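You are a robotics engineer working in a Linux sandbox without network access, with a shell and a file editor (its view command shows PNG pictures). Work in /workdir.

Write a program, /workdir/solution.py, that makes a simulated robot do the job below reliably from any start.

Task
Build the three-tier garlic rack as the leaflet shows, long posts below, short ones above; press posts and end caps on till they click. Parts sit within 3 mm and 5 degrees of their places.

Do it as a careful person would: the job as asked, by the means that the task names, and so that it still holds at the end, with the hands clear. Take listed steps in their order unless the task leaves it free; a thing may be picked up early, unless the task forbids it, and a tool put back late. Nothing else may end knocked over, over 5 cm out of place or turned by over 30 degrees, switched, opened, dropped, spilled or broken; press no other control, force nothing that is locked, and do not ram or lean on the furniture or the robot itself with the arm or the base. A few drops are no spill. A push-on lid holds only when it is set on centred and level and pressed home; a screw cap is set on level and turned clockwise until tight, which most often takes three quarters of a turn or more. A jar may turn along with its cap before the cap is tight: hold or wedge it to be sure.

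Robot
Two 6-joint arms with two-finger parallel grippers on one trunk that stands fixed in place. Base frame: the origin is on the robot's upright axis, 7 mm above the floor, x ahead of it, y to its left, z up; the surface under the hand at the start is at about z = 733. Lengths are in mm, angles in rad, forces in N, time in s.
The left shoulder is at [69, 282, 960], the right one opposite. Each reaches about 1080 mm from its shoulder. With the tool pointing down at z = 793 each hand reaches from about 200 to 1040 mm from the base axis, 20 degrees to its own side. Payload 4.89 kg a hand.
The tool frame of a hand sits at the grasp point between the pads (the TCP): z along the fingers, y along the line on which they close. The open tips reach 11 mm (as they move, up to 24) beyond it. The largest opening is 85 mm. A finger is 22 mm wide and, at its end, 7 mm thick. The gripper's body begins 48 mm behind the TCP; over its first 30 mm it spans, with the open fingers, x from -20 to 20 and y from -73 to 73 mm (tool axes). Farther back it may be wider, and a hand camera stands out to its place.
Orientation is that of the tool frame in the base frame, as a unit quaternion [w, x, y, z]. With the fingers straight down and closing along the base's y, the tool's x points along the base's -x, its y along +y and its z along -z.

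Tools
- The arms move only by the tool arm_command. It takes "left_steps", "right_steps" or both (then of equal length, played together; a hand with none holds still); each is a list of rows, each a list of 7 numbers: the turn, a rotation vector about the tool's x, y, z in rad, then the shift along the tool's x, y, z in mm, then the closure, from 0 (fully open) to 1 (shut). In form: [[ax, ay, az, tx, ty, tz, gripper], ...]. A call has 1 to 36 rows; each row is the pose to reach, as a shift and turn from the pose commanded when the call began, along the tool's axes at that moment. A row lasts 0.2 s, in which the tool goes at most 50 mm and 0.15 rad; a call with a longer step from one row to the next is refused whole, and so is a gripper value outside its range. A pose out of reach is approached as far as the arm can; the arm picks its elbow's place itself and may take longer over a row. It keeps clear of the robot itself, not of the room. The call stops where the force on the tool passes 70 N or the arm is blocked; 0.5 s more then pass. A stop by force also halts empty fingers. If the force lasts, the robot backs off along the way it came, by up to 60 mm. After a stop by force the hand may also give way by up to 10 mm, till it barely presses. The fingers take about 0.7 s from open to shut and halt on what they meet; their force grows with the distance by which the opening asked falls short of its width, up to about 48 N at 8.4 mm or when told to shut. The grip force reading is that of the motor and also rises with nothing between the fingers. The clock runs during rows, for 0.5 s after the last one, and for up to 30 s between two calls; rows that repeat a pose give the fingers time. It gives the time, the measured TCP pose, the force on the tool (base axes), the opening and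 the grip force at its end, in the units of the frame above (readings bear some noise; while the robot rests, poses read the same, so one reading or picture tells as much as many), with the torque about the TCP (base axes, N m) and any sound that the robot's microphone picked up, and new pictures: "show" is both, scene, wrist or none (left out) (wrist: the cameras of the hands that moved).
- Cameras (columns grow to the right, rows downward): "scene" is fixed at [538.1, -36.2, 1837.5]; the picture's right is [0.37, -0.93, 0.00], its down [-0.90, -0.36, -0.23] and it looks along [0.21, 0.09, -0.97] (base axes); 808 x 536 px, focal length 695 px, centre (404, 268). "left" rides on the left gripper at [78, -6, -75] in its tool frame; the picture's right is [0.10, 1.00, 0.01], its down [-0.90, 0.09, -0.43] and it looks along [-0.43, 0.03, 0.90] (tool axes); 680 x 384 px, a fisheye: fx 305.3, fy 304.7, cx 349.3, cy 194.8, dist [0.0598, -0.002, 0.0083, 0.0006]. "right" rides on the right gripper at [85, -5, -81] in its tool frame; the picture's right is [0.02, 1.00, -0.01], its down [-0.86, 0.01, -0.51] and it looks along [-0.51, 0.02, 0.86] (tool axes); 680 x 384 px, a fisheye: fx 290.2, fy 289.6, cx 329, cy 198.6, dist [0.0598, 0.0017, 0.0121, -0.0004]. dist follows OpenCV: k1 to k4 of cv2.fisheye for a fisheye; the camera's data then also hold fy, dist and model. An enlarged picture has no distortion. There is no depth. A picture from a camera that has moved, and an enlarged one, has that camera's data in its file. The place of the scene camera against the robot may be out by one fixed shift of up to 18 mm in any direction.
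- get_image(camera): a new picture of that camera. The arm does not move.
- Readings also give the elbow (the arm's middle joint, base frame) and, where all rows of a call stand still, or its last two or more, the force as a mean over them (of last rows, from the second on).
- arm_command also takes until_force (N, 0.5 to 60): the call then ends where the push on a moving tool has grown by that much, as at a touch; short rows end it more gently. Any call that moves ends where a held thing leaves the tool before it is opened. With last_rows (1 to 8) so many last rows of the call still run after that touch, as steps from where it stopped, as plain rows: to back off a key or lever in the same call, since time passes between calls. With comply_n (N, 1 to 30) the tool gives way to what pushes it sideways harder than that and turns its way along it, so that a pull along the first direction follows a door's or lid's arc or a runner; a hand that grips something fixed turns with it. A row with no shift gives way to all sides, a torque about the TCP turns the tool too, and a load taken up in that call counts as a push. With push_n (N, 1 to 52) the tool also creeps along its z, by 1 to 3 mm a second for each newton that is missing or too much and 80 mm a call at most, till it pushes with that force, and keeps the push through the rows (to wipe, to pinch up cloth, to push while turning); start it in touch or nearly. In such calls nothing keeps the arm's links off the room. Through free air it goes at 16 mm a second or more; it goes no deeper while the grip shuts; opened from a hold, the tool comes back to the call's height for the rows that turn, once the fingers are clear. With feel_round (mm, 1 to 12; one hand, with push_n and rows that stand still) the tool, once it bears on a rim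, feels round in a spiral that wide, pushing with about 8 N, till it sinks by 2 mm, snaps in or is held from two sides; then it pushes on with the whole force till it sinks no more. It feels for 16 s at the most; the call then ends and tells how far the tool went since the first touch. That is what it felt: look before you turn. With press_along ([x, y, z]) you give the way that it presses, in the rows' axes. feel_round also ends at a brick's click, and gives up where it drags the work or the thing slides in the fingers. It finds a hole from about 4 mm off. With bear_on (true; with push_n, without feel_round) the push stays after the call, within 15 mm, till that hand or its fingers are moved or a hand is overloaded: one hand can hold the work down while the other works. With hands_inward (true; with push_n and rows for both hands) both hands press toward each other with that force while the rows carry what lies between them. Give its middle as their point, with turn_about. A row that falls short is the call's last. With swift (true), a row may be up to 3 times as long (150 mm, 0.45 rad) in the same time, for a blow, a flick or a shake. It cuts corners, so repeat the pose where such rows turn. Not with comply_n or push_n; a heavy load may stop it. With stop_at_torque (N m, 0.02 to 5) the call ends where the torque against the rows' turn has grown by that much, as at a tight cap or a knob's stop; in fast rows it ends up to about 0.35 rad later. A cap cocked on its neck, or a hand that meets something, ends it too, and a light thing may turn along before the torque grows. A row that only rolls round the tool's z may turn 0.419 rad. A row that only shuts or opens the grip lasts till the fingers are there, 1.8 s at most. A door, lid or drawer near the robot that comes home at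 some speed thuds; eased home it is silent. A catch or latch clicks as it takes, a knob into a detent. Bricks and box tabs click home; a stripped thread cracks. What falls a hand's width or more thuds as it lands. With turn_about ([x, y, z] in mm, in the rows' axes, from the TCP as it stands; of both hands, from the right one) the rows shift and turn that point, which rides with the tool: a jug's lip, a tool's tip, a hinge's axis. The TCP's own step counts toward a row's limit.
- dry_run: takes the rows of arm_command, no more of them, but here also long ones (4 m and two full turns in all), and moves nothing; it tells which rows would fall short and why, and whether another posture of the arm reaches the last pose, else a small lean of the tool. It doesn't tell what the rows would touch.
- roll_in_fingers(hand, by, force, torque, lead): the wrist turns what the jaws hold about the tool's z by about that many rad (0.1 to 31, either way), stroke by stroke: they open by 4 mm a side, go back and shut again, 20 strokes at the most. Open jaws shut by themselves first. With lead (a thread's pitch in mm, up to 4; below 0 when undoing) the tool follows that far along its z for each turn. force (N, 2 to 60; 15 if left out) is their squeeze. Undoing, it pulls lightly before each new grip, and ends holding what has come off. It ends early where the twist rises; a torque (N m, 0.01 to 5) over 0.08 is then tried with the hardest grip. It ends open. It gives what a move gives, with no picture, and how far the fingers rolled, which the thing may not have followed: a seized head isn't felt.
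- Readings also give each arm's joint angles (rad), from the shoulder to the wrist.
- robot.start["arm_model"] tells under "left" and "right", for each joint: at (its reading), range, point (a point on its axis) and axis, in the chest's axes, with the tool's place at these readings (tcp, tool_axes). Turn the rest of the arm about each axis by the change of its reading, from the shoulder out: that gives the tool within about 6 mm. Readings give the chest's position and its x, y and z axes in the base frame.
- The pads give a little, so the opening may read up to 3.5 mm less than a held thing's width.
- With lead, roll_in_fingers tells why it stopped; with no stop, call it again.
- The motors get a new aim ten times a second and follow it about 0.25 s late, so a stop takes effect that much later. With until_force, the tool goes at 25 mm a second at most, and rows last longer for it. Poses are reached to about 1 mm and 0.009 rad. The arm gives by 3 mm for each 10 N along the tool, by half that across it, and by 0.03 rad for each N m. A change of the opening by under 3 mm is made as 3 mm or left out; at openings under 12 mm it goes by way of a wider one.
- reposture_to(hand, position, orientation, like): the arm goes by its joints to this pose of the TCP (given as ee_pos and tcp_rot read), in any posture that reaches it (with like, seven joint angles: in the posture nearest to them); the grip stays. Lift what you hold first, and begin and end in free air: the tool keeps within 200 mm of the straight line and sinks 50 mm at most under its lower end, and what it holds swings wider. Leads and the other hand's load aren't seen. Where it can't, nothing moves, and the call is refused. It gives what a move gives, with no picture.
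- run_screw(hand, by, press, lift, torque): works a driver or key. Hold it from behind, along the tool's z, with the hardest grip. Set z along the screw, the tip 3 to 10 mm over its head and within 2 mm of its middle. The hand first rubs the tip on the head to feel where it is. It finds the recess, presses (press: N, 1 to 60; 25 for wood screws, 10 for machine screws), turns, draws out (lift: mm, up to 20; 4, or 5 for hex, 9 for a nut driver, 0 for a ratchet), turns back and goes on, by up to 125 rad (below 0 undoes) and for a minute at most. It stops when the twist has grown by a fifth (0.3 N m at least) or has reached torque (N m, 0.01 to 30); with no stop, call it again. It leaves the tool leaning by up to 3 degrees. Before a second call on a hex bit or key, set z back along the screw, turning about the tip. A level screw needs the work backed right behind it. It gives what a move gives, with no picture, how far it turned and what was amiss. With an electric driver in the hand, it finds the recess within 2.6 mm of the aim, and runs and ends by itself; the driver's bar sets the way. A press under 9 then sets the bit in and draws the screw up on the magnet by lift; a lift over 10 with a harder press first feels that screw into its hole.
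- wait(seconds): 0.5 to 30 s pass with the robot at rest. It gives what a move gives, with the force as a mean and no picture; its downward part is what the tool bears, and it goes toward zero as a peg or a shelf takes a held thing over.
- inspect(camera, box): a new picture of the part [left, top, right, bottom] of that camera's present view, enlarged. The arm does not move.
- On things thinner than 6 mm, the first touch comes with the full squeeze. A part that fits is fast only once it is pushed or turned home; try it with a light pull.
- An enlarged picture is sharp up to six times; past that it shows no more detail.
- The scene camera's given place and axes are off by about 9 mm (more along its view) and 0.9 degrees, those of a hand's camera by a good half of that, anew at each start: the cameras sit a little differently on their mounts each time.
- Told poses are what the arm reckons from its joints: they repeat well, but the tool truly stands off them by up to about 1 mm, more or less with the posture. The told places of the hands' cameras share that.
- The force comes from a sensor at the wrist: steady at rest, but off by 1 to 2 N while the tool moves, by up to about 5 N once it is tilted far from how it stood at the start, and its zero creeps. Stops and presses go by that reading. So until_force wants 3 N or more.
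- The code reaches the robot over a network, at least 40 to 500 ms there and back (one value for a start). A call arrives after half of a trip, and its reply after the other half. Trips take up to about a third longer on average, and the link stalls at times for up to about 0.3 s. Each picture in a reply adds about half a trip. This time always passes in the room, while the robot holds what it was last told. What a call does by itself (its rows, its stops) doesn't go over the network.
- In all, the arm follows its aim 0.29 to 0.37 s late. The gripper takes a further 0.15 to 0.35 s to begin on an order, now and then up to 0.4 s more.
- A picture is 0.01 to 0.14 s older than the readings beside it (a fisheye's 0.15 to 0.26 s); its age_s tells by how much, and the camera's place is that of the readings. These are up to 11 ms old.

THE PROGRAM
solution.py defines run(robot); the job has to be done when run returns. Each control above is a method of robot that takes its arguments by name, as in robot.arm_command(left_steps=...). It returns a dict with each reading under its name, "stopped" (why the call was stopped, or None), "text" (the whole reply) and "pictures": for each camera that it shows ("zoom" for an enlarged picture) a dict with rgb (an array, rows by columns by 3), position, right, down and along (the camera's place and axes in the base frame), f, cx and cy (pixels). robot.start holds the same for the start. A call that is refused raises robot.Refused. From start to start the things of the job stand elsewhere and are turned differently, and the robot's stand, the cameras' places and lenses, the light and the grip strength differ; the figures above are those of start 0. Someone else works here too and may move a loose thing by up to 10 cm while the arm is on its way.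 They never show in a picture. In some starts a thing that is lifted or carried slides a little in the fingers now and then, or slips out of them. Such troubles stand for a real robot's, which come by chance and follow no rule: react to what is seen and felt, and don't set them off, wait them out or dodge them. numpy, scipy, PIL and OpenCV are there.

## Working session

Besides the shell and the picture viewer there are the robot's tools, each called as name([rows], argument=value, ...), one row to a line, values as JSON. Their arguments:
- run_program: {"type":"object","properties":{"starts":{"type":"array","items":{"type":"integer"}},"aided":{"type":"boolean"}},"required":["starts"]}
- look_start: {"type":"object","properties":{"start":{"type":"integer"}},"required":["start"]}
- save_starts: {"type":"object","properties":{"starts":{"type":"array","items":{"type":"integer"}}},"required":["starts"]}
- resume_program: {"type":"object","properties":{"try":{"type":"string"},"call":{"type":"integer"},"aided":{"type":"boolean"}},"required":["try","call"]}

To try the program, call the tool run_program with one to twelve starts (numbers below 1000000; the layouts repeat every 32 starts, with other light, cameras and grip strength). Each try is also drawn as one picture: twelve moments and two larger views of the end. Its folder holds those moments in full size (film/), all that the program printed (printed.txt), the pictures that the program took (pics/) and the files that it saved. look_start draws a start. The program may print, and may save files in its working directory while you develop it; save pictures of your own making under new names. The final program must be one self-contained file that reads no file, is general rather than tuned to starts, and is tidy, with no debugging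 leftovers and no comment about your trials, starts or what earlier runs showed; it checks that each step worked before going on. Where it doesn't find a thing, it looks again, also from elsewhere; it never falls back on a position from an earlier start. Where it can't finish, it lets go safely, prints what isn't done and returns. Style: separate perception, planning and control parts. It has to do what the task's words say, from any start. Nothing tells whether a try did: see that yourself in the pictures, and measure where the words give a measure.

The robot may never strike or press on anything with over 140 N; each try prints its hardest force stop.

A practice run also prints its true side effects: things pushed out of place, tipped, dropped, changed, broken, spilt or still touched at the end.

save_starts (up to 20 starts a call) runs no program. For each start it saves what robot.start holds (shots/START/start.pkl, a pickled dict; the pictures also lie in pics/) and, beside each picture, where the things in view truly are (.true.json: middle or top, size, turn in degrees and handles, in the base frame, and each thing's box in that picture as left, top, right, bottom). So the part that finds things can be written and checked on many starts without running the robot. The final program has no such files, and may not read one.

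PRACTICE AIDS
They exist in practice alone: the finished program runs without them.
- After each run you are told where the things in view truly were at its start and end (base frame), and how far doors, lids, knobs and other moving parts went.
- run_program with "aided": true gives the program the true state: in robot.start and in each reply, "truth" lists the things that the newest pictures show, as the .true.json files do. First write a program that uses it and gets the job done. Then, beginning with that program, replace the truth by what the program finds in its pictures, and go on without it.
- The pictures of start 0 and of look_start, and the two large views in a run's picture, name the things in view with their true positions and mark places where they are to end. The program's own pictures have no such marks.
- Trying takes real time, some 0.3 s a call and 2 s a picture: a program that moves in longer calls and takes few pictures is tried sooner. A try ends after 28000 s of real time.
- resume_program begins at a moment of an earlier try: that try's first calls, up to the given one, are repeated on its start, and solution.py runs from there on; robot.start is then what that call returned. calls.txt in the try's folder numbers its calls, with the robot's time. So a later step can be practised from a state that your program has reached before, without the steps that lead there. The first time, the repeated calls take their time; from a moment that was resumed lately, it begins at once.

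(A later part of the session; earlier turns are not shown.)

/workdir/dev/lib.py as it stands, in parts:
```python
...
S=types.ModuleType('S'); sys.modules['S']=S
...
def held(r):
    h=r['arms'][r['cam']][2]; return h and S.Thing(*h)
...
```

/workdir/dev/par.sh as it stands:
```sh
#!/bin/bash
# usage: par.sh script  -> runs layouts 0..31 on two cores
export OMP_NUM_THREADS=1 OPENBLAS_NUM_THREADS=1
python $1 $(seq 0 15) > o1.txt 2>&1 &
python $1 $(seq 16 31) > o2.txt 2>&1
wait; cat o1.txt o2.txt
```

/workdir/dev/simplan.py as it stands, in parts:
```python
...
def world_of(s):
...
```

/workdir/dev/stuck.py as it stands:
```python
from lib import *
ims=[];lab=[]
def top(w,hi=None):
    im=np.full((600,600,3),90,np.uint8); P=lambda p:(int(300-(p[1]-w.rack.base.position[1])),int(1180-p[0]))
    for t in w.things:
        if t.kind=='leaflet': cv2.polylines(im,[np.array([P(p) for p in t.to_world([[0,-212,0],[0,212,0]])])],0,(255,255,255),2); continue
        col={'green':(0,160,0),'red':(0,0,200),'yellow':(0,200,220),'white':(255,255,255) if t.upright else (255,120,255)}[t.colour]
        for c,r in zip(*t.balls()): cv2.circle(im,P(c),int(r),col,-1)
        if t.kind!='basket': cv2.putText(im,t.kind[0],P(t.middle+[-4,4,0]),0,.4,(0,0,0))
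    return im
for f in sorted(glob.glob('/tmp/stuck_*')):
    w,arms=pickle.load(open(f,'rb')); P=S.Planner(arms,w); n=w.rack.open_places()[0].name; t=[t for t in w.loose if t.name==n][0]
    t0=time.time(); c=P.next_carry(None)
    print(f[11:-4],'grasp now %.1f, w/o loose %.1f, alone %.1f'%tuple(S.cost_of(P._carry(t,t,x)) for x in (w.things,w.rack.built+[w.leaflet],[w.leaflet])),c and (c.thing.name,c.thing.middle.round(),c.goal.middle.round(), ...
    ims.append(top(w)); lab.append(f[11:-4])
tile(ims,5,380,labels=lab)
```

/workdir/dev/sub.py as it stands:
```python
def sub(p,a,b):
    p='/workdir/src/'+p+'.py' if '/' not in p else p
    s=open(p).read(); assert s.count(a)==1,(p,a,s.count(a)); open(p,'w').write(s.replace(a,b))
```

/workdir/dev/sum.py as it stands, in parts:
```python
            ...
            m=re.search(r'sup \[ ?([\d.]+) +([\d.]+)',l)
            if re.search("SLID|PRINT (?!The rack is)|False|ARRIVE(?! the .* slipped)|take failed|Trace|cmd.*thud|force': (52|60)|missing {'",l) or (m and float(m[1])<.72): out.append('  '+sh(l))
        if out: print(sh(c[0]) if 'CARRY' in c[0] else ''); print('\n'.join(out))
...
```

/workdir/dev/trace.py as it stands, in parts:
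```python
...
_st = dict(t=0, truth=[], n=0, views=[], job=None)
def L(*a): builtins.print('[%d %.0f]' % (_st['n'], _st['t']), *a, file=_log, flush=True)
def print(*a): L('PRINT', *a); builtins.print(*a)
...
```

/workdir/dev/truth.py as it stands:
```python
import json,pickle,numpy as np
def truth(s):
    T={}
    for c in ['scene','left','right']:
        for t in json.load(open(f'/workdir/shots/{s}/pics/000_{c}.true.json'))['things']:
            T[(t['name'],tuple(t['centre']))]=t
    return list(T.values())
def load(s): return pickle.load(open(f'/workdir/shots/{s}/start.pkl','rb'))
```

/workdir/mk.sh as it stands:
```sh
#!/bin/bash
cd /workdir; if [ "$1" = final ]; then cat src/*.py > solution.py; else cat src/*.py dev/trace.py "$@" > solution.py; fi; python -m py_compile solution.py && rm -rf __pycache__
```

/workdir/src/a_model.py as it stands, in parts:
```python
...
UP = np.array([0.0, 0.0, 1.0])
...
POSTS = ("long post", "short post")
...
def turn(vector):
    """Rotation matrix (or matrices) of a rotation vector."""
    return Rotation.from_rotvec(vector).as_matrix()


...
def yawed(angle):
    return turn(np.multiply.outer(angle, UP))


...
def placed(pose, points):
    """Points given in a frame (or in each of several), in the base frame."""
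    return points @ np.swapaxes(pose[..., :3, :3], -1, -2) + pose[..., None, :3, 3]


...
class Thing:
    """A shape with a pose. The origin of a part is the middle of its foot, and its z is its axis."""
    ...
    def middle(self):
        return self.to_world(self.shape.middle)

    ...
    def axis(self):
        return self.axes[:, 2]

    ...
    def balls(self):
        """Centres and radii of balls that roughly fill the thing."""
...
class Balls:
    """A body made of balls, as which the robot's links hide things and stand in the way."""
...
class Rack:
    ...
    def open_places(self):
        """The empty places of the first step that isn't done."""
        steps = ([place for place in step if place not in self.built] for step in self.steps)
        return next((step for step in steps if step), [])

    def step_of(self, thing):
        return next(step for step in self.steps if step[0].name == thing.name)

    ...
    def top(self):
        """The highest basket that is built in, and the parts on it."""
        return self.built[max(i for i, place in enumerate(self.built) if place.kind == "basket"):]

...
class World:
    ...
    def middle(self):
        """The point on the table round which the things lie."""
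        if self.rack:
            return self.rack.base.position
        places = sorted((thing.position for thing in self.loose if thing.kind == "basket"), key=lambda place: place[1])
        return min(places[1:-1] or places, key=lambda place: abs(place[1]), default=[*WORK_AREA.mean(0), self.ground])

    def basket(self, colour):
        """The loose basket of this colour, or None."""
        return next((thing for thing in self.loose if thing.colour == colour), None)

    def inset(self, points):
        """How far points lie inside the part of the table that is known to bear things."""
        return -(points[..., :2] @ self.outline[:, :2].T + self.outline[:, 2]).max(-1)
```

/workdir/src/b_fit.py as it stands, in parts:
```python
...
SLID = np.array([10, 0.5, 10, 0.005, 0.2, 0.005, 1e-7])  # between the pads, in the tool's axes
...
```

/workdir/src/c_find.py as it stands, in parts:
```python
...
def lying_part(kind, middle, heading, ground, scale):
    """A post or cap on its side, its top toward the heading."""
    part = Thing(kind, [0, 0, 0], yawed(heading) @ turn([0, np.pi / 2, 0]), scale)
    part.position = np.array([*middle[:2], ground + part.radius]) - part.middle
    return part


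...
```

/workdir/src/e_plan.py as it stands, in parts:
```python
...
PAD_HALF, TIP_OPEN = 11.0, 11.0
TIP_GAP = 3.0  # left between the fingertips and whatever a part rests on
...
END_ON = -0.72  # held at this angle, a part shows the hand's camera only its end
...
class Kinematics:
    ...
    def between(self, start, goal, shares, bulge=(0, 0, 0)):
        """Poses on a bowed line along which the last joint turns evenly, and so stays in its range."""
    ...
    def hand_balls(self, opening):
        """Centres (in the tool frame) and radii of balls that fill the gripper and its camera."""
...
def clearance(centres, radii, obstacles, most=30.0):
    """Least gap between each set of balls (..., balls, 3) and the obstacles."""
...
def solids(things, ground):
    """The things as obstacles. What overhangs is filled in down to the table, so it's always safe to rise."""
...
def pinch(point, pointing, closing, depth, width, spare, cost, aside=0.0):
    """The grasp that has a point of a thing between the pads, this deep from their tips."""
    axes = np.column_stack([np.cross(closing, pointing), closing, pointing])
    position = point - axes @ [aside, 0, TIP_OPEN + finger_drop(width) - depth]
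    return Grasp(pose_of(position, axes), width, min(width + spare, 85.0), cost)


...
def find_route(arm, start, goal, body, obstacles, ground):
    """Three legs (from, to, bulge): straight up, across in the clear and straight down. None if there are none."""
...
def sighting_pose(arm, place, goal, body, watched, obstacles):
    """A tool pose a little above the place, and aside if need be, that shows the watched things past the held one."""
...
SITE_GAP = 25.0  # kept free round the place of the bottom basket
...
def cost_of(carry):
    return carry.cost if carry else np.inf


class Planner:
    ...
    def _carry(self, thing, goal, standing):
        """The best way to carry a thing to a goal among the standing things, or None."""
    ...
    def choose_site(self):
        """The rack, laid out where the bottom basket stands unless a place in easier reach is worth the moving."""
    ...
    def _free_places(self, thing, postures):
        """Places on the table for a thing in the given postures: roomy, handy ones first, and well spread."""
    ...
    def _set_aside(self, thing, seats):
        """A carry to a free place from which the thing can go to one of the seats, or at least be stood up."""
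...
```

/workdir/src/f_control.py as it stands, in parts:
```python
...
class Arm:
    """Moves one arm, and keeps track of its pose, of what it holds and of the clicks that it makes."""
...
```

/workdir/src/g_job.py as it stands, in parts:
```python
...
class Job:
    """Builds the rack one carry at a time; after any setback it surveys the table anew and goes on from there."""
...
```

View /workdir/dev/t.jpg

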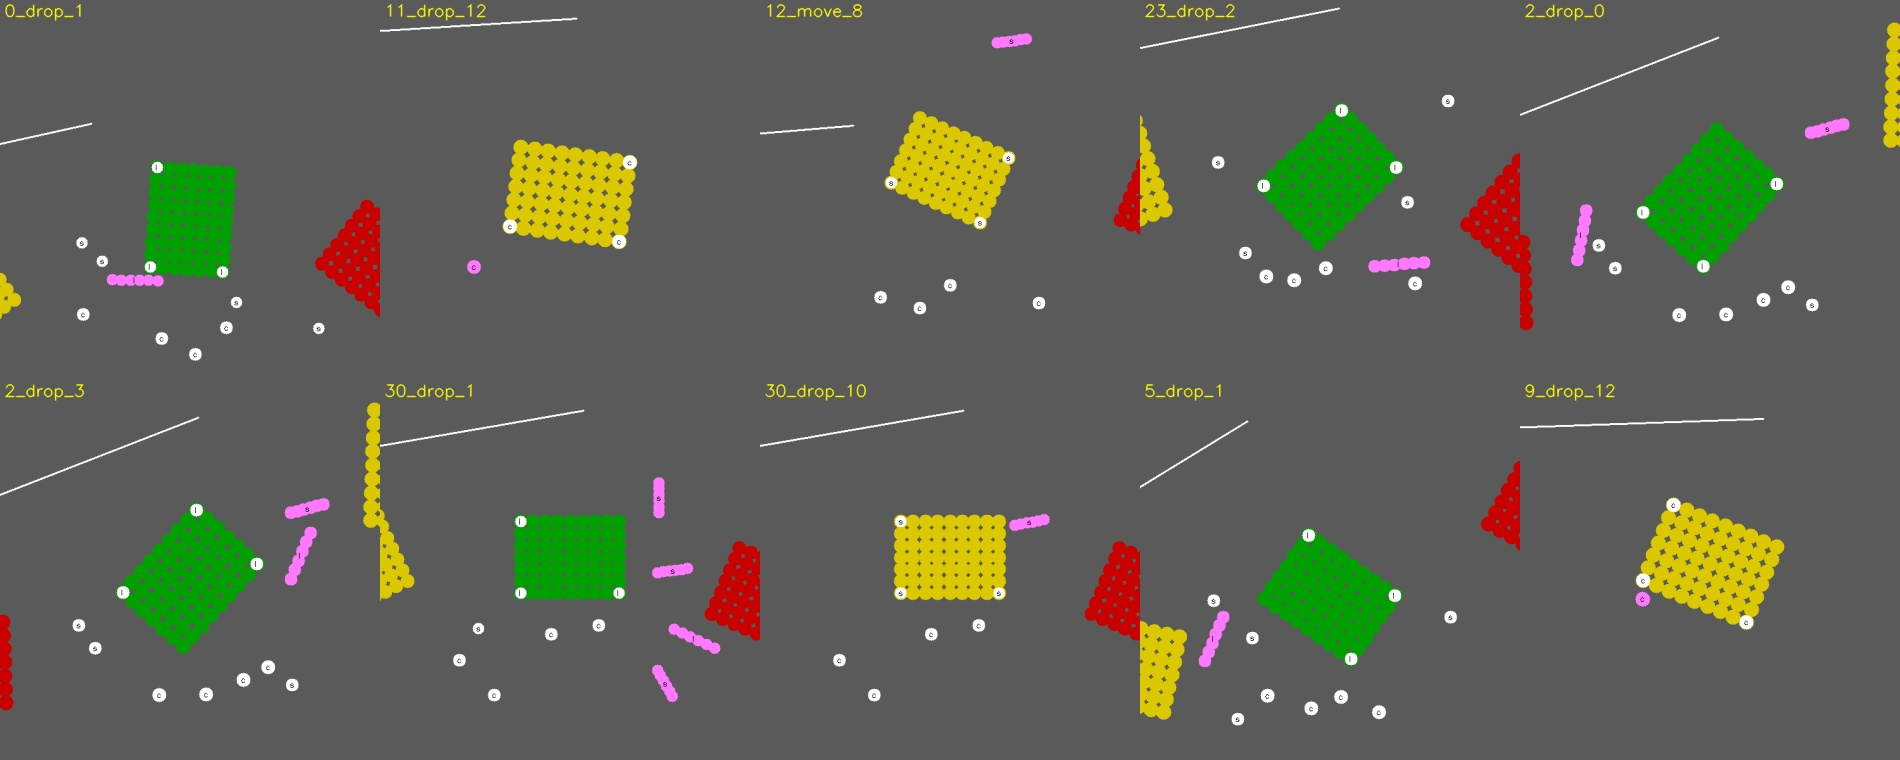

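```bash
cd /workdir/dev && cat sub.py && cat > /tmp/e1.py <<'EOF'
import sys; sys.path.insert(0,'/workdir/dev')
from sub import sub
sub('e_plan','''    """Pinches across a post or cap, at various angles to its axis; a short one that lies also by its ends."""''',
'''    """Pinches across a post or cap at various angles to its axis; where it lies, also near its foot or by its ends."""''')
sub('e_plan','''        height = max(TIP_GAP + depth * along + PAD_HALF * across, part.body_height - (20 if lying else 14))
        cost += 0.4 * np.exp(-(np.sin(angle - END_ON) / 0.25) ** 2)
        grasps.append(pinch((height if part.axis[2] > -0.9 else length - height) * UP,
                            [np.sin(angle), 0, -np.cos(angle)], [0, 1, 0], depth, 2 * part.radius, 16, cost))
    if lying and part.kind == "short post":
        grasps += [pinch(length / 2 * UP, turn([skew, 0, 0]) @ yawed(lean)[:, 0], flip * turn([skew, 0, 0]) @ UP,
                         4.5, length, 20, 2 + abs(skew), 6.5 * flip * np.sign(-lean))
                   for lean in np.radians([-50, -25, 0, 25, 50]) for skew in (-0.2, 0, 0.2) for flip in (-1, 1)]
''','''        height = max(TIP_GAP + depth * along + PAD_HALF * across, part.body_height - (20 if lying else 14))
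        heights = [height if part.axis[2] > -0.9 else length - height]
        if lying and part.kind in POSTS:
            heights += [part.body_height - 6, 0.4 * part.body_height, 6]
        cost += 0.4 * np.exp(-(np.sin(angle - END_ON) / 0.25) ** 2)
        grasps += [pinch(height * UP, [np.sin(angle), 0, -np.cos(angle)], [0, 1, 0], depth, 2 * part.radius, 16,
                         cost + extra) for height, extra in zip(heights, (0, 2.5, 1.5, 2.5))]
    if lying and part.kind != "long post":
        skews = (0,) if part.kind == "cap" else (-0.2, 0, 0.2)
        grasps += [pinch(length / 2 * UP, turn([skew, 0, 0]) @ yawed(lean)[:, 0], flip * turn([skew, 0, 0]) @ UP,
                         4.5, length, 20, 2 + abs(skew), 6.5 * flip * np.sign(-lean))
                   for lean in np.radians([-50, -25, 0, 25, 50]) for skew in skews for flip in (-1, 1)]
''')
sub('e_plan','''    def _free_places(self, thing, postures):''','''    def _free_places(self, thing, postures, kept_free):''')
sub('e_plan','''            gaps = clearance(centres + spots[:, None], radii, others, 55)''','''            gaps = clearance(centres + spots[:, None], radii, [*others, *kept_free], 55)''')
sub('e_plan','''            if all(posture is not other or np.linalg.norm(place.position - near.position) > 40 for other, near in chosen):''',
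'''            if all(np.linalg.norm(place.position - near.position) > 40 for same, near in chosen if same is posture):''')
sub('e_plan','''    def _set_aside(self, thing, seats):''','''    def _set_aside(self, thing, seats, kept_free=()):''')
sub('e_plan','''self._free_places(thing, standing)''','''self._free_places(thing, standing, kept_free)''')
sub('e_plan','''        if not choices and not thing.upright and thing.kind != "basket":
            lying = [lying_part(thing.kind, [0, 0], heading, world.ground, thing.scale)
                     for heading in np.radians([135, 180, 225])]
            for rank, place in enumerate(self._free_places(thing, lying)):
                carry = self._carry(thing, place, world.things)
                stood = Thing(thing.kind, [*place.middle[:2], world.ground], scale=thing.scale)
                others = [other for other in world.things if other is not thing]
                choices.append((cost_of(carry) + 0.02 * rank + cost_of(self._carry(place, stood, others)), carry))
''','''        for headings in np.radians([[135, 180, 225], [90, 0, 270]]):
            if choices or thing.upright or thing.kind == "basket":
                break
            lying = [lying_part(thing.kind, [0, 0], heading, world.ground, thing.scale) for heading in headings]
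            others = [other for other in world.things if other is not thing]
            for rank, place in enumerate(self._free_places(thing, lying, kept_free)):
                carry = self._carry(thing, place, others)
                stood = Thing(thing.kind, [*place.middle[:2], world.ground], scale=thing.scale)
                onward = carry and (self._carry(place, stood, others) or self._carry(place, seats[0], later))
                if onward:
                    choices.append((carry.cost + 0.02 * rank + onward.cost, carry))
''')
sub('e_plan','''    def next_carry(self, last_side):''','''    def _make_room(self, things):
        """A carry that takes a loose neighbour away from one of the things that no hand can get at, or None."""
        world = self.world
        for thing in things:
            if not self._carry(thing, thing, [*world.rack.built, world.leaflet]):
                continue
            centres, radii = thing.balls()
            room = [Balls(centres, radii + ELBOW_ROOM)]
            gaps = {other: clearance(*other.balls(), room) for other in world.loose if other is not thing}
            for other in sorted(gaps, key=gaps.get):
                carry = self._set_aside(other, world.rack.step_of(other), room)[0] if gaps[other] < SITE_GAP else None
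                if carry:
                    return carry
        return None

    def next_carry(self, last_side):''')
sub('e_plan','''                return detour if cost + 1 < cost_of(direct) else direct
        return None''','''                return detour if cost + 1 < cost_of(direct) else direct
        return self._make_room(things)''')
sub('e_plan','''        if hindrances or not things:
            return None
''','''        if hindrances or not things:
            return self._make_room(hindrances)
''')
sub('e_plan','''SITE_GAP = 25.0  # kept free round the place of the bottom basket
''','''SITE_GAP = 25.0  # kept free round the place of the bottom basket, and round whatever is set aside
ELBOW_ROOM = 60.0  # cleared besides round a thing that is hard to get at
''')
EOF
python /tmp/e1.py && python stuck.py
```

```text
def sub(p,a,b):
    p='/workdir/src/'+p+'.py' if '/' not in p else p
    s=open(p).read(); assert s.count(a)==1,(p,a,s.count(a)); open(p,'w').write(s.replace(a,b))
0_drop_1 grasp now inf, w/o loose 1.7, alone 0.0 ('short post', array([768.,  92., 766.]), array([870., 100., 766.]), array([0., 0., 1.]), np.float64(0.0)) 1.7s
11_drop_12 grasp now 0.2, w/o loose 0.2, alone 0.2 ('cap', array([759.,  28., 757.]), array([720.,  55., 758.]), array([0., 1., 0.]), np.float64(0.6)) 1.2s
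12_move_8 grasp now inf, w/o loose inf, alone inf None 0.9s
23_drop_2 grasp now 1.6, w/o loose 0.1, alone 0.1 ('long post', array([ 762., -194.,  748.]), array([797., -66., 831.]), array([0., 0., 1.]), np.float64(2.5)) 1.4s
2_drop_0 grasp now 2.6, w/o loose 0.0, alone 0.0 ('long post', array([808., 278., 742.]), array([975.,  65., 826.]), array([0., 0., 1.]), np.float64(3.7)) 1.3s
2_drop_3 grasp now 2.7, w/o loose 2.7, alone 0.0 ('long post', array([902., -99., 742.]), array([759.,  87., 826.]), array([0., 0., 1.]), np.float64(3.0)) 1.1s
30_drop_1 grasp now 2.5, w/o loose 0.0, alone 0.0 ('long post', array([ 771., -146.,  745.]), array([705.,  10., 745.]), array([-0.7,  0.7,  0. ]), np.float64(2.1)) 3.5s
30_drop_10 grasp now inf, w/o loose inf, alone 1.7 None 1.0s
5_drop_1 grasp now inf, w/o loose 0.0, alone 0.0 ('short post', array([832., 170., 780.]), array([ 705., -155.,  780.]), array([0., 0., 1.]), np.float64(0.0)) 1.6s
9_drop_12 grasp now inf, w/o loose inf, alone 0.0 None 0.5s
```

```bash
cd /workdir/dev && cat > /tmp/e2.py <<'EOF'
import sys; sys.path.insert(0,'/workdir/dev')
from sub import sub
sub('e_plan','''        height = max(TIP_GAP + depth * along + PAD_HALF * across, part.body_height - (20 if lying else 14))
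        heights = [height if part.axis[2] > -0.9 else length - height]
        if lying and part.kind in POSTS:
            heights += [part.body_height - 6, 0.4 * part.body_height, 6]
''','''        lowest = TIP_GAP + depth * along + PAD_HALF * across
        height = max(lowest, part.body_height - (20 if lying else 14))
        heights = [height if part.axis[2] > -0.9 else length - height]
        if lying and part.kind in POSTS:
            heights += [part.body_height - 6, 0.45 * part.body_height, lowest]
''')
EOF
python /tmp/e2.py && rm /tmp/stuck_*; ./par.sh mc.py > mc.txt; grep -c ^ok mc.txt; grep -v ^ok mc.txt; python stuck.py
```

```text
158
BAD 9 drop cap [834.   2. 761.] ax [0.8 0.6 0. ] gap 4 [9_drop_12] STUCK cap sR0/0.0 sL20/0.1 yR10/0.1 cR40/0.8 cR20/0.2 cR10/0.1
BAD 12 move short post [1115. -102.  747.] ax [-0.1  1.   0. ] gap 30 [12_move_8] STUCK short post lR20/0.1 lR0/0.0 yL20/0.3 sL10/0.0 sR90/2.2 sR10/0.0
12_move_8 grasp now inf, w/o loose inf, alone inf None 1.0s
9_drop_12 grasp now inf, w/o loose inf, alone 0.0 None 0.5s
```

```bash
cd /workdir/dev && cat > over.py <<'EOF'
from simplan import *
def sim(s):
    w,arms=world_of(s); P=S.Planner(arms,w); w.rack=P.choose_site(); g=w.basket(w.order[0]); out=[]
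    if np.allclose(g.pose,w.rack.base.pose): w.loose.remove(g); w.rack.built.append(w.rack.base)
    last=None
    while w.rack.open_places():
        c=P.next_carry(last); k=arms[c.side]; seat=c.goal in w.rack.places
        w.loose.remove(c.thing); hb=k.hand_balls(c.grasp.width); tb=c.thing.balls()
        body=np.vstack([hb[0],S.placed(np.linalg.inv(c.pick),tb[0])]),np.append(hb[1],tb[1]); mid=S.placed(np.linalg.inv(c.pick),c.thing.middle[None])
        obs=S.solids(w.things,w.ground)
        sp=S.sighting_pose(k,c.place,c.goal,body,w.rack.top() if seat and w.rack.built else [],obs)
        r=S.find_route(k,c.pick,sp,body,obs,w.ground)
        if not r: out.append('NOROUTE')
        else:
            p=k.between(r[1][0],r[1][1],np.linspace(0,1,30),r[1][2]); m=w.inset(S.placed(p,mid)[:,0])
            if m.min()<-15: out.append('%s %.0f(end %.0f, bulge %.0f)'%(c.thing.name,m.min(),m[-1],np.linalg.norm(r[1][2])))
        (w.rack.built if seat else w.loose).append(c.goal); last=c.side
    print(s,out,flush=True)
for s in map(int,sys.argv[1:]): sim(s)
EOF
./par.sh over.py | grep -v '\[\]'
```

```text
4 ['yellow basket -18(end -18, bulge 70)']
9 ['yellow basket -34(end -34, bulge 0)']
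21 ['yellow basket -25(end -25, bulge 0)']
```

```bash
cd /workdir && cat > /tmp/h.py <<'EOF'
import re,glob,numpy as np
for f in sorted(glob.glob('runs/01[12678]*/log.txt')):
    for l in open(f):
        m=re.search(r'held (.*?) (SLID)? ?d \[(.*?)\] tilt \[(.*?)\] sup \[(.*?)\] vs truth \[(.*?)\]',l)
        if m:
            d=np.array(m[3].split(),float)
            if np.linalg.norm(d)>1.0: print(f[5:-8],m[1],m[2] or '',d,m[4].split(),m[5].split(),m[6].split())
EOF
python /tmp/h.py | tr -d "',"; grep -h "slipped" runs/01[12678]*/log.txt | grep ARRIVE | sed 's/  */ /g' | cut -c1-190
```

```text
011_start1 short post  [-0.7 -0.3  0.7] [1. 2. -0.] [0.98 0.41] [0.7 -0.2 -0.6]
011_start1 yellow basket  [-0.3  0.2  1. ] [1. -1. 0.] [0.96 0.22] [0.1 1.1 -0.9]
011_start1 cap  [-0.5  0.3  1. ] [1. -0. -0.] [0.96 0.67] [0. 0.5 -0.3]
011_start1 cap  [-0.5 -0.6  1.2] [1. 0. 0.] [0.96 0.7] [0.7 0.4 -0.8]
011_start1 cap  [ 0.2 -0.2  1. ] [1. 1. 0.] [0.98 0.67] [1. -0.1 -0.3]
011_start11 short post  [ 0.3  0.5 -1.3] [-2. -2. -0.] [0.85 0.75] [0.3 0.3 -0.7]
011_start11 cap  [-1.  -0.6  0.4] [1. 0. 0.] [1. 0.74] [-0.6 -0.4 0.1]
011_start12 short post  [-1.   0.1 -0.1] [-0. -2. -0.] [0.9 0.93] [-0.1 0.2 0.8]
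011_start13 cap  [-1.4  0.5  0.6] [1. 0. -0.] [1. 0.74] [0. -0.2 -0.8]
011_start18 yellow basket SLID [-0.3 -0.  -2.5] [-3. -2. 0.] [0.87 0.37] [-0.2 -0.4 1.9]
011_start18 short post  [ 1.  -0.1 -0.6] [-2. 5. -0.] [0.9 0.76] [-0.7 -0.1 -0.4]
011_start24 yellow basket SLID [ 0.1  0.1 -6.4] [-1. -5. -0.] [0.95 0.24] [0.3 -0.4 0.5]
011_start24 red basket  [-0.1  0.4 -1.9] [3. -2. -0.] [0.97 0.25] [-0.7 -0.3 0.2]
011_start30 long post  [-1.2 -0.   0.8] [2. -1. 0.] [0.88 0.46] [-1.2 -0.4 0.4]
012_start131 long post  [ 0.7 -0.6 -0.7] [-1. -1. 0.] [0.96 0.63] [-1.2 -0.2 0.5]
012_start131 yellow basket SLID [ 1.7 -1.1 -2.5] [3. 3. 0.] [0.95 0.36] [-1.1 0.1 2.4]
012_start131 short post  [ 0.5 -0.3 -1.3] [0. -0. 0.] [0.96 0.6] [-0.8 -0.1 -0.1]
012_start131 short post  [ 0.7 -0.7 -0.7] [0. -0. 0.] [0.98 0.55] [-1.8 -0.8 -0.3]
012_start131 cap  [-0.1 -0.3 -1.3] [1. 0. 0.] [1. 0.74] [-1.8 -0.1 0.5]
012_start132 cap  [0.4 0.4 1.5] [1. 1. -0.] [0.97 0.69] [-0.6 1.4 0.6]
012_start134 cap  [-0.9  0.2  0.4] [1. -0. 0.] [1. 0.7] [0.5 -0.2 0.5]
012_start138 cap  [-1.   0.5  0.9] [-0. -0. -0.] [0.98 0.73] [0.5 1. -0.3]
012_start138 cap  [-0.9 -0.7  0.8] [0. 0. -0.] [0.96 0.72] [0. -1. -0.5]
012_start143 cap  [-0.5 -0.9 -0.3] [-0. 1. -0.] [1. 0.77] [-0.7 -0.8 -1.1]
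012_start144 short post  [ 0.9 -0.4 -0.5] [-2. -3. -0.] [1. 0.88] [-0.1 0.3 -0.5]
012_start144 cap  [-1.1 -0.1 -0.2] [1. 0. -0.] [0.98 0.71] [-0.6 0.5 0.3]
012_start145 cap  [-0.8 -0.4  0.5] [1. 1. 0.] [0.94 0.7] [0.2 -0.2 -0.4]
016_start138 long post  [-0.9  0.   0.9] [2. 1. 0.] [0.98 0.55] [0.8 0.6 -1.1]
016_start138 cap  [-1.2  0.4  1.2] [0. 0. -0.] [0.98 0.77] [-0.3 1.2 0.]
016_start138 cap  [-0.5 -0.5  1.1] [1. 0. 0.] [1. 0.69] [0.1 -0.3 -0.9]
016_start138 cap  [ 0.  -0.4  1. ] [1. 1. 0.] [0.94 0.67] [0.2 0.1 -0.8]
016_start145 short post  [-0.8 -0.4  0.5] [1. -0. 0.] [0.97 0.52] [0.2 -0.9 -1.]
016_start145 cap  [-0.8 -0.4  0.8] [1. 1. 0.] [1. 0.7] [0.8 0.1 -0.7]
016_start2 long post  [ 0.5 -0.7 -0.7] [0. 5. -0.] [0.9 0.63] [-0.7 -0.7 0.5]
016_start30 red basket SLID [ 0.4  0.  -3.7] [-12. 1. -0.] [0.83 0.27] [0.3 0.1 0.]
016_start30 cap  [-1.1  0.3  0.3] [1. -0. 0.] [1. 0.77] [-1.3 0.5 -1.]
016_start30 cap  [-0.5 -0.2 -0.9] [-0. 0. 0.] [0.98 0.72] [-1.5 0.3 -0.6]
017_start147 yellow basket SLID [-0.1  0.4 -9.3] [5. -3. -0.] [0.97 0.24] [-0.7 -0.2 0.8]
017_start148 yellow basket  [-0.3  0.1 -1.1] [-1. -1. -0.] [0.98 0.26] [-0.3 -0.2 0.5]
017_start149 long post SLID [ 0.3  0.  -2.8] [5. -3. 0.] [0.95 0.54] [0. -0.5 0.6]
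017_start149 short post  [ 1.1 -0.2  0.4] [-1. 1. 0.] [0.96 0.57] [-0.2 0.4 0.4]
017_start150 long post  [ 1.2  0.5 -0.4] [-1. 3. -0.] [0.98 0.58] [-0.8 -0.2 0.5]
017_start151 cap  [-1.5 -0.3  0.3] [0. -0. -0.] [1. 0.75] [-0.4 0.4 -0.1]
017_start154 long post  [-0.5 -0.1 -2.2] [2. 2. -0.] [0.87 0.59] [-0.5 -0.2 -1.7]
017_start154 red basket SLID [-0.4 -0.7 -3. ] [48. 18. -2.] [0.89 0.29] [-0. -1. 0.2]
017_start157 short post  [-0.2 -0.2 -1. ] [-0. 1. -0.] [1. 0.5] [-0.8 -0.4 0.4]
017_start157 cap  [-0.9  0.5 -0.1] [1. -1. -0.] [0.98 0.71] [-0.1 -0.4 0.6]
017_start159 red basket  [ 0.1  0.  -1.2] [-2. 1. -0.] [0.97 0.21] [-0.2 0.5 1.2]
017_start159 short post  [ 0.1 -0.7 -0.8] [0. 2. -0.] [0.98 0.59] [-0.6 0.8 0.2]
017_start159 cap  [-0.5 -0.2 -0.9] [1. 0. -0.] [0.99 0.76] [-1.7 0.2 1.4]
017_start162 short post  [-0.2 -0.3 -1.3] [0. 0. -0.] [0.96 0.74] [-0.2 0. 1.2]
017_start162 red basket  [-0.8  0.2 -0.7] [-0. 1. -0.] [0.92 0.21] [-1.4 -0.1 1.]
017_start162 cap  [-0.1 -0.2 -1. ] [0. -0. 0.] [0.94 0.78] [-1.5 -0.2 0.6]
018_start164 cap  [-0.7 -0.9  0.4] [0. 0. -0.] [0.98 0.77] [-0.2 -0.5 0.8]
018_start166 cap  [-0.6 -0.8 -0.4] [1. 0. 0.] [0.98 0.72] [-1.7 0.2 0.2]
018_start169 cap SLID [-3.6 -0.3  2.7] [70. 8. -2.] [0.95 0.66] [-1.4 -0.2 0.7]
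018_start170 long post  [-0.9  0.4  0.5] [-0. -3. -0.] [1. 0.48] [1. 0.2 -1.7]
018_start170 long post  [-0.7 -0.8  0.6] [0. 3. 0.] [0.96 0.56] [0.3 -1.3 -2.2]
018_start170 cap  [-0.9  0.7  0.9] [0. -0. 0.] [0.95 0.75] [1. 0.2 -1.1]
018_start170 cap  [-0.6 -0.8  0.9] [1. 0. 0.] [0.97 0.72] [0.7 -1.5 -1.7]
018_start177 short post  [1.6 0.3 0.4] [-3. 2. -0.] [1. 0.68] [-1.4 0.9 0.4]
018_start179 red basket  [-0.1  0.6 -0.8] [-1. 0. -0.] [0.93 0.27] [0.1 1.2 1.6]
018_start180 cap  [-0.7 -0.2 -0.7] [0. -0. -0.] [1. 0.78] [-1.4 -0.6 0.4]
[49 140] ARRIVE the long post slipped out of the fingers from [744.6 -25.4 810.4] goal [ 951.16 -175.25 883.82] [ 0.33 0.08 -0.94] at [763.8 -39.3 930.6] slack 71 roll -0.10 19
[169 424] ARRIVE the cap slipped out of the fingers from [794.3 -21.4 763.1] goal [ 997.34 -22.05 1067.29] [ 0.56 0.31 -0.77] at [794.2 -20.6 980.9] slack 8 roll -0.21 19
[24 84] ARRIVE the green basket slipped out of the fingers from [843.2 107.4 773.5] goal [900. 156.12 805.42] [ 0. 0. -1.] at [853.7 117.2 892.7] slack 42 roll -0.15 28
[47 158] ARRIVE the green basket slipped out of the fingers from [914.3 41.4 776.1] goal [840.64 77.42 807.73] [-0. -0.34 -0.94] at [908.6 44.3 904. ] slack 102 roll 1.40 28
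[235 530] ARRIVE the cap slipped out of the fingers from [734.2 224.9 762. ] goal [ 839.02 129.27 1051.8 ] [ 0.12 -0.12 -0.98] at [742.4 218.4 916.9] slack 65 roll 0.60 17
[33 144] ARRIVE the short post slipped out of the fingers from [1018. -239.2 785.9] goal [ 718.45 -200. 818.11] [ 0.34 0. -0.94] at [1010.3 -238.1 905.6] slack 307 roll 0.14 21
[176 500] ARRIVE the short post slipped out of the fingers from [734.9 -45.5 786.1] goal [ 818.77 -319.88 989.88] [ 0. 0. -1.] at [747.7 -88.1 919.6] slack 109 roll 0.09 18
[252 706] ARRIVE the cap slipped out of the fingers from [ 745.4 -123.1 764.3] goal [ 839.2 -152.77 1071.37] [ 0.11 -0.14 -0.98] at [ 744.5 -123.1 953.4] slack 37 roll 1.13 24
[63 175] ARRIVE the long post slipped out of the fingers from [ 733.1 -238.3 812. ] goal [934.95 58.98 885.98] [ 0.33 -0.09 -0.94] at [ 732.7 -238.9 925.7] slack 47 roll 0.01 22
[169 452] ARRIVE the short post slipped out of the fingers from [ 672.1 -165.1 786.5] goal [816.65 57.77 989.76] [ 0. 0. -1.] at [766.7 -19. 961.4] slack 40 roll -0.03 18
[207 574] ARRIVE the red basket slipped out of the fingers from [ 951.9 -271.3 770.9] goal [ 863.05 -103.86 1034.38] [-0. 0.17 -0.98] at [ 840.1 -168.5 1048.6] slack 16 roll -1.40 34
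[138 320] ARRIVE the short post slipped out of the fingers from [ 975.6 -110.4 755.6] goal [ 839.51 -110.49 787.17] [ 0.41 0.41 -0.82] at [ 898.7 -167.2 875.3] slack 204 roll -0.58 18
[159 419] ARRIVE the cap slipped out of the fingers from [808. 153.7 773.1] goal [ 977.37 -49.2 1064.63] [ 0.64 0.07 -0.77] at [810.1 150.6 970.8] slack 30 roll 0.13 21
[81 189] ARRIVE the red basket slipped out of the fingers from [884.5 312. 784.8] goal [858.66 -90.69 952.82] [ 0.32 -0.13 -0.94] at [884.8 312. 903. ] slack 32 roll -0.04 22
```

```bash
cd /workdir && cat > dev/drops.py <<'EOF'

# ---- dev: forced drops to exercise the recovery ----
import random
_aim3 = Job.aim
def _aim4(s, arm, goal, place):
    rng = _st.setdefault('rng', random.Random(int(abs(s.robot.start['left_ee_pos'][0] * 10 + s.robot.start['pictures']['scene']['position'][2] * 100))))
    if _st.get('drops', 0) < 4 and rng.random() < 0.28:
        _st['drops'] = _st.get('drops', 0) + 1; _st['drop'] = True
    return _aim3(s, arm, goal, place)
Job.aim = _aim4
_sd = Arm._send
def _send(s, poses, openings=None, **o):
    if _st.pop('drop', False) and s.held:
        k = _st['rng'].randint(3, max(3, min(len(poses) - 4, 12)))
        L('  DROP', s.held.name, 'at', placed(poses[k] @ s.hold, np.zeros((1, 3)))[0].round())
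        poses, openings = poses[:k] + [poses[k]] * 8, [0] * k + [s.width + 16] * 4 + [0] * 4
    return _sd(s, poses, openings, **o)
Arm._send = _send
EOF
./mk.sh dev/drops.py && sed -i 's/"SLID|PRINT/"DROP|SLID|PRINT/' dev/sum.py
```

```text
(no output)
```

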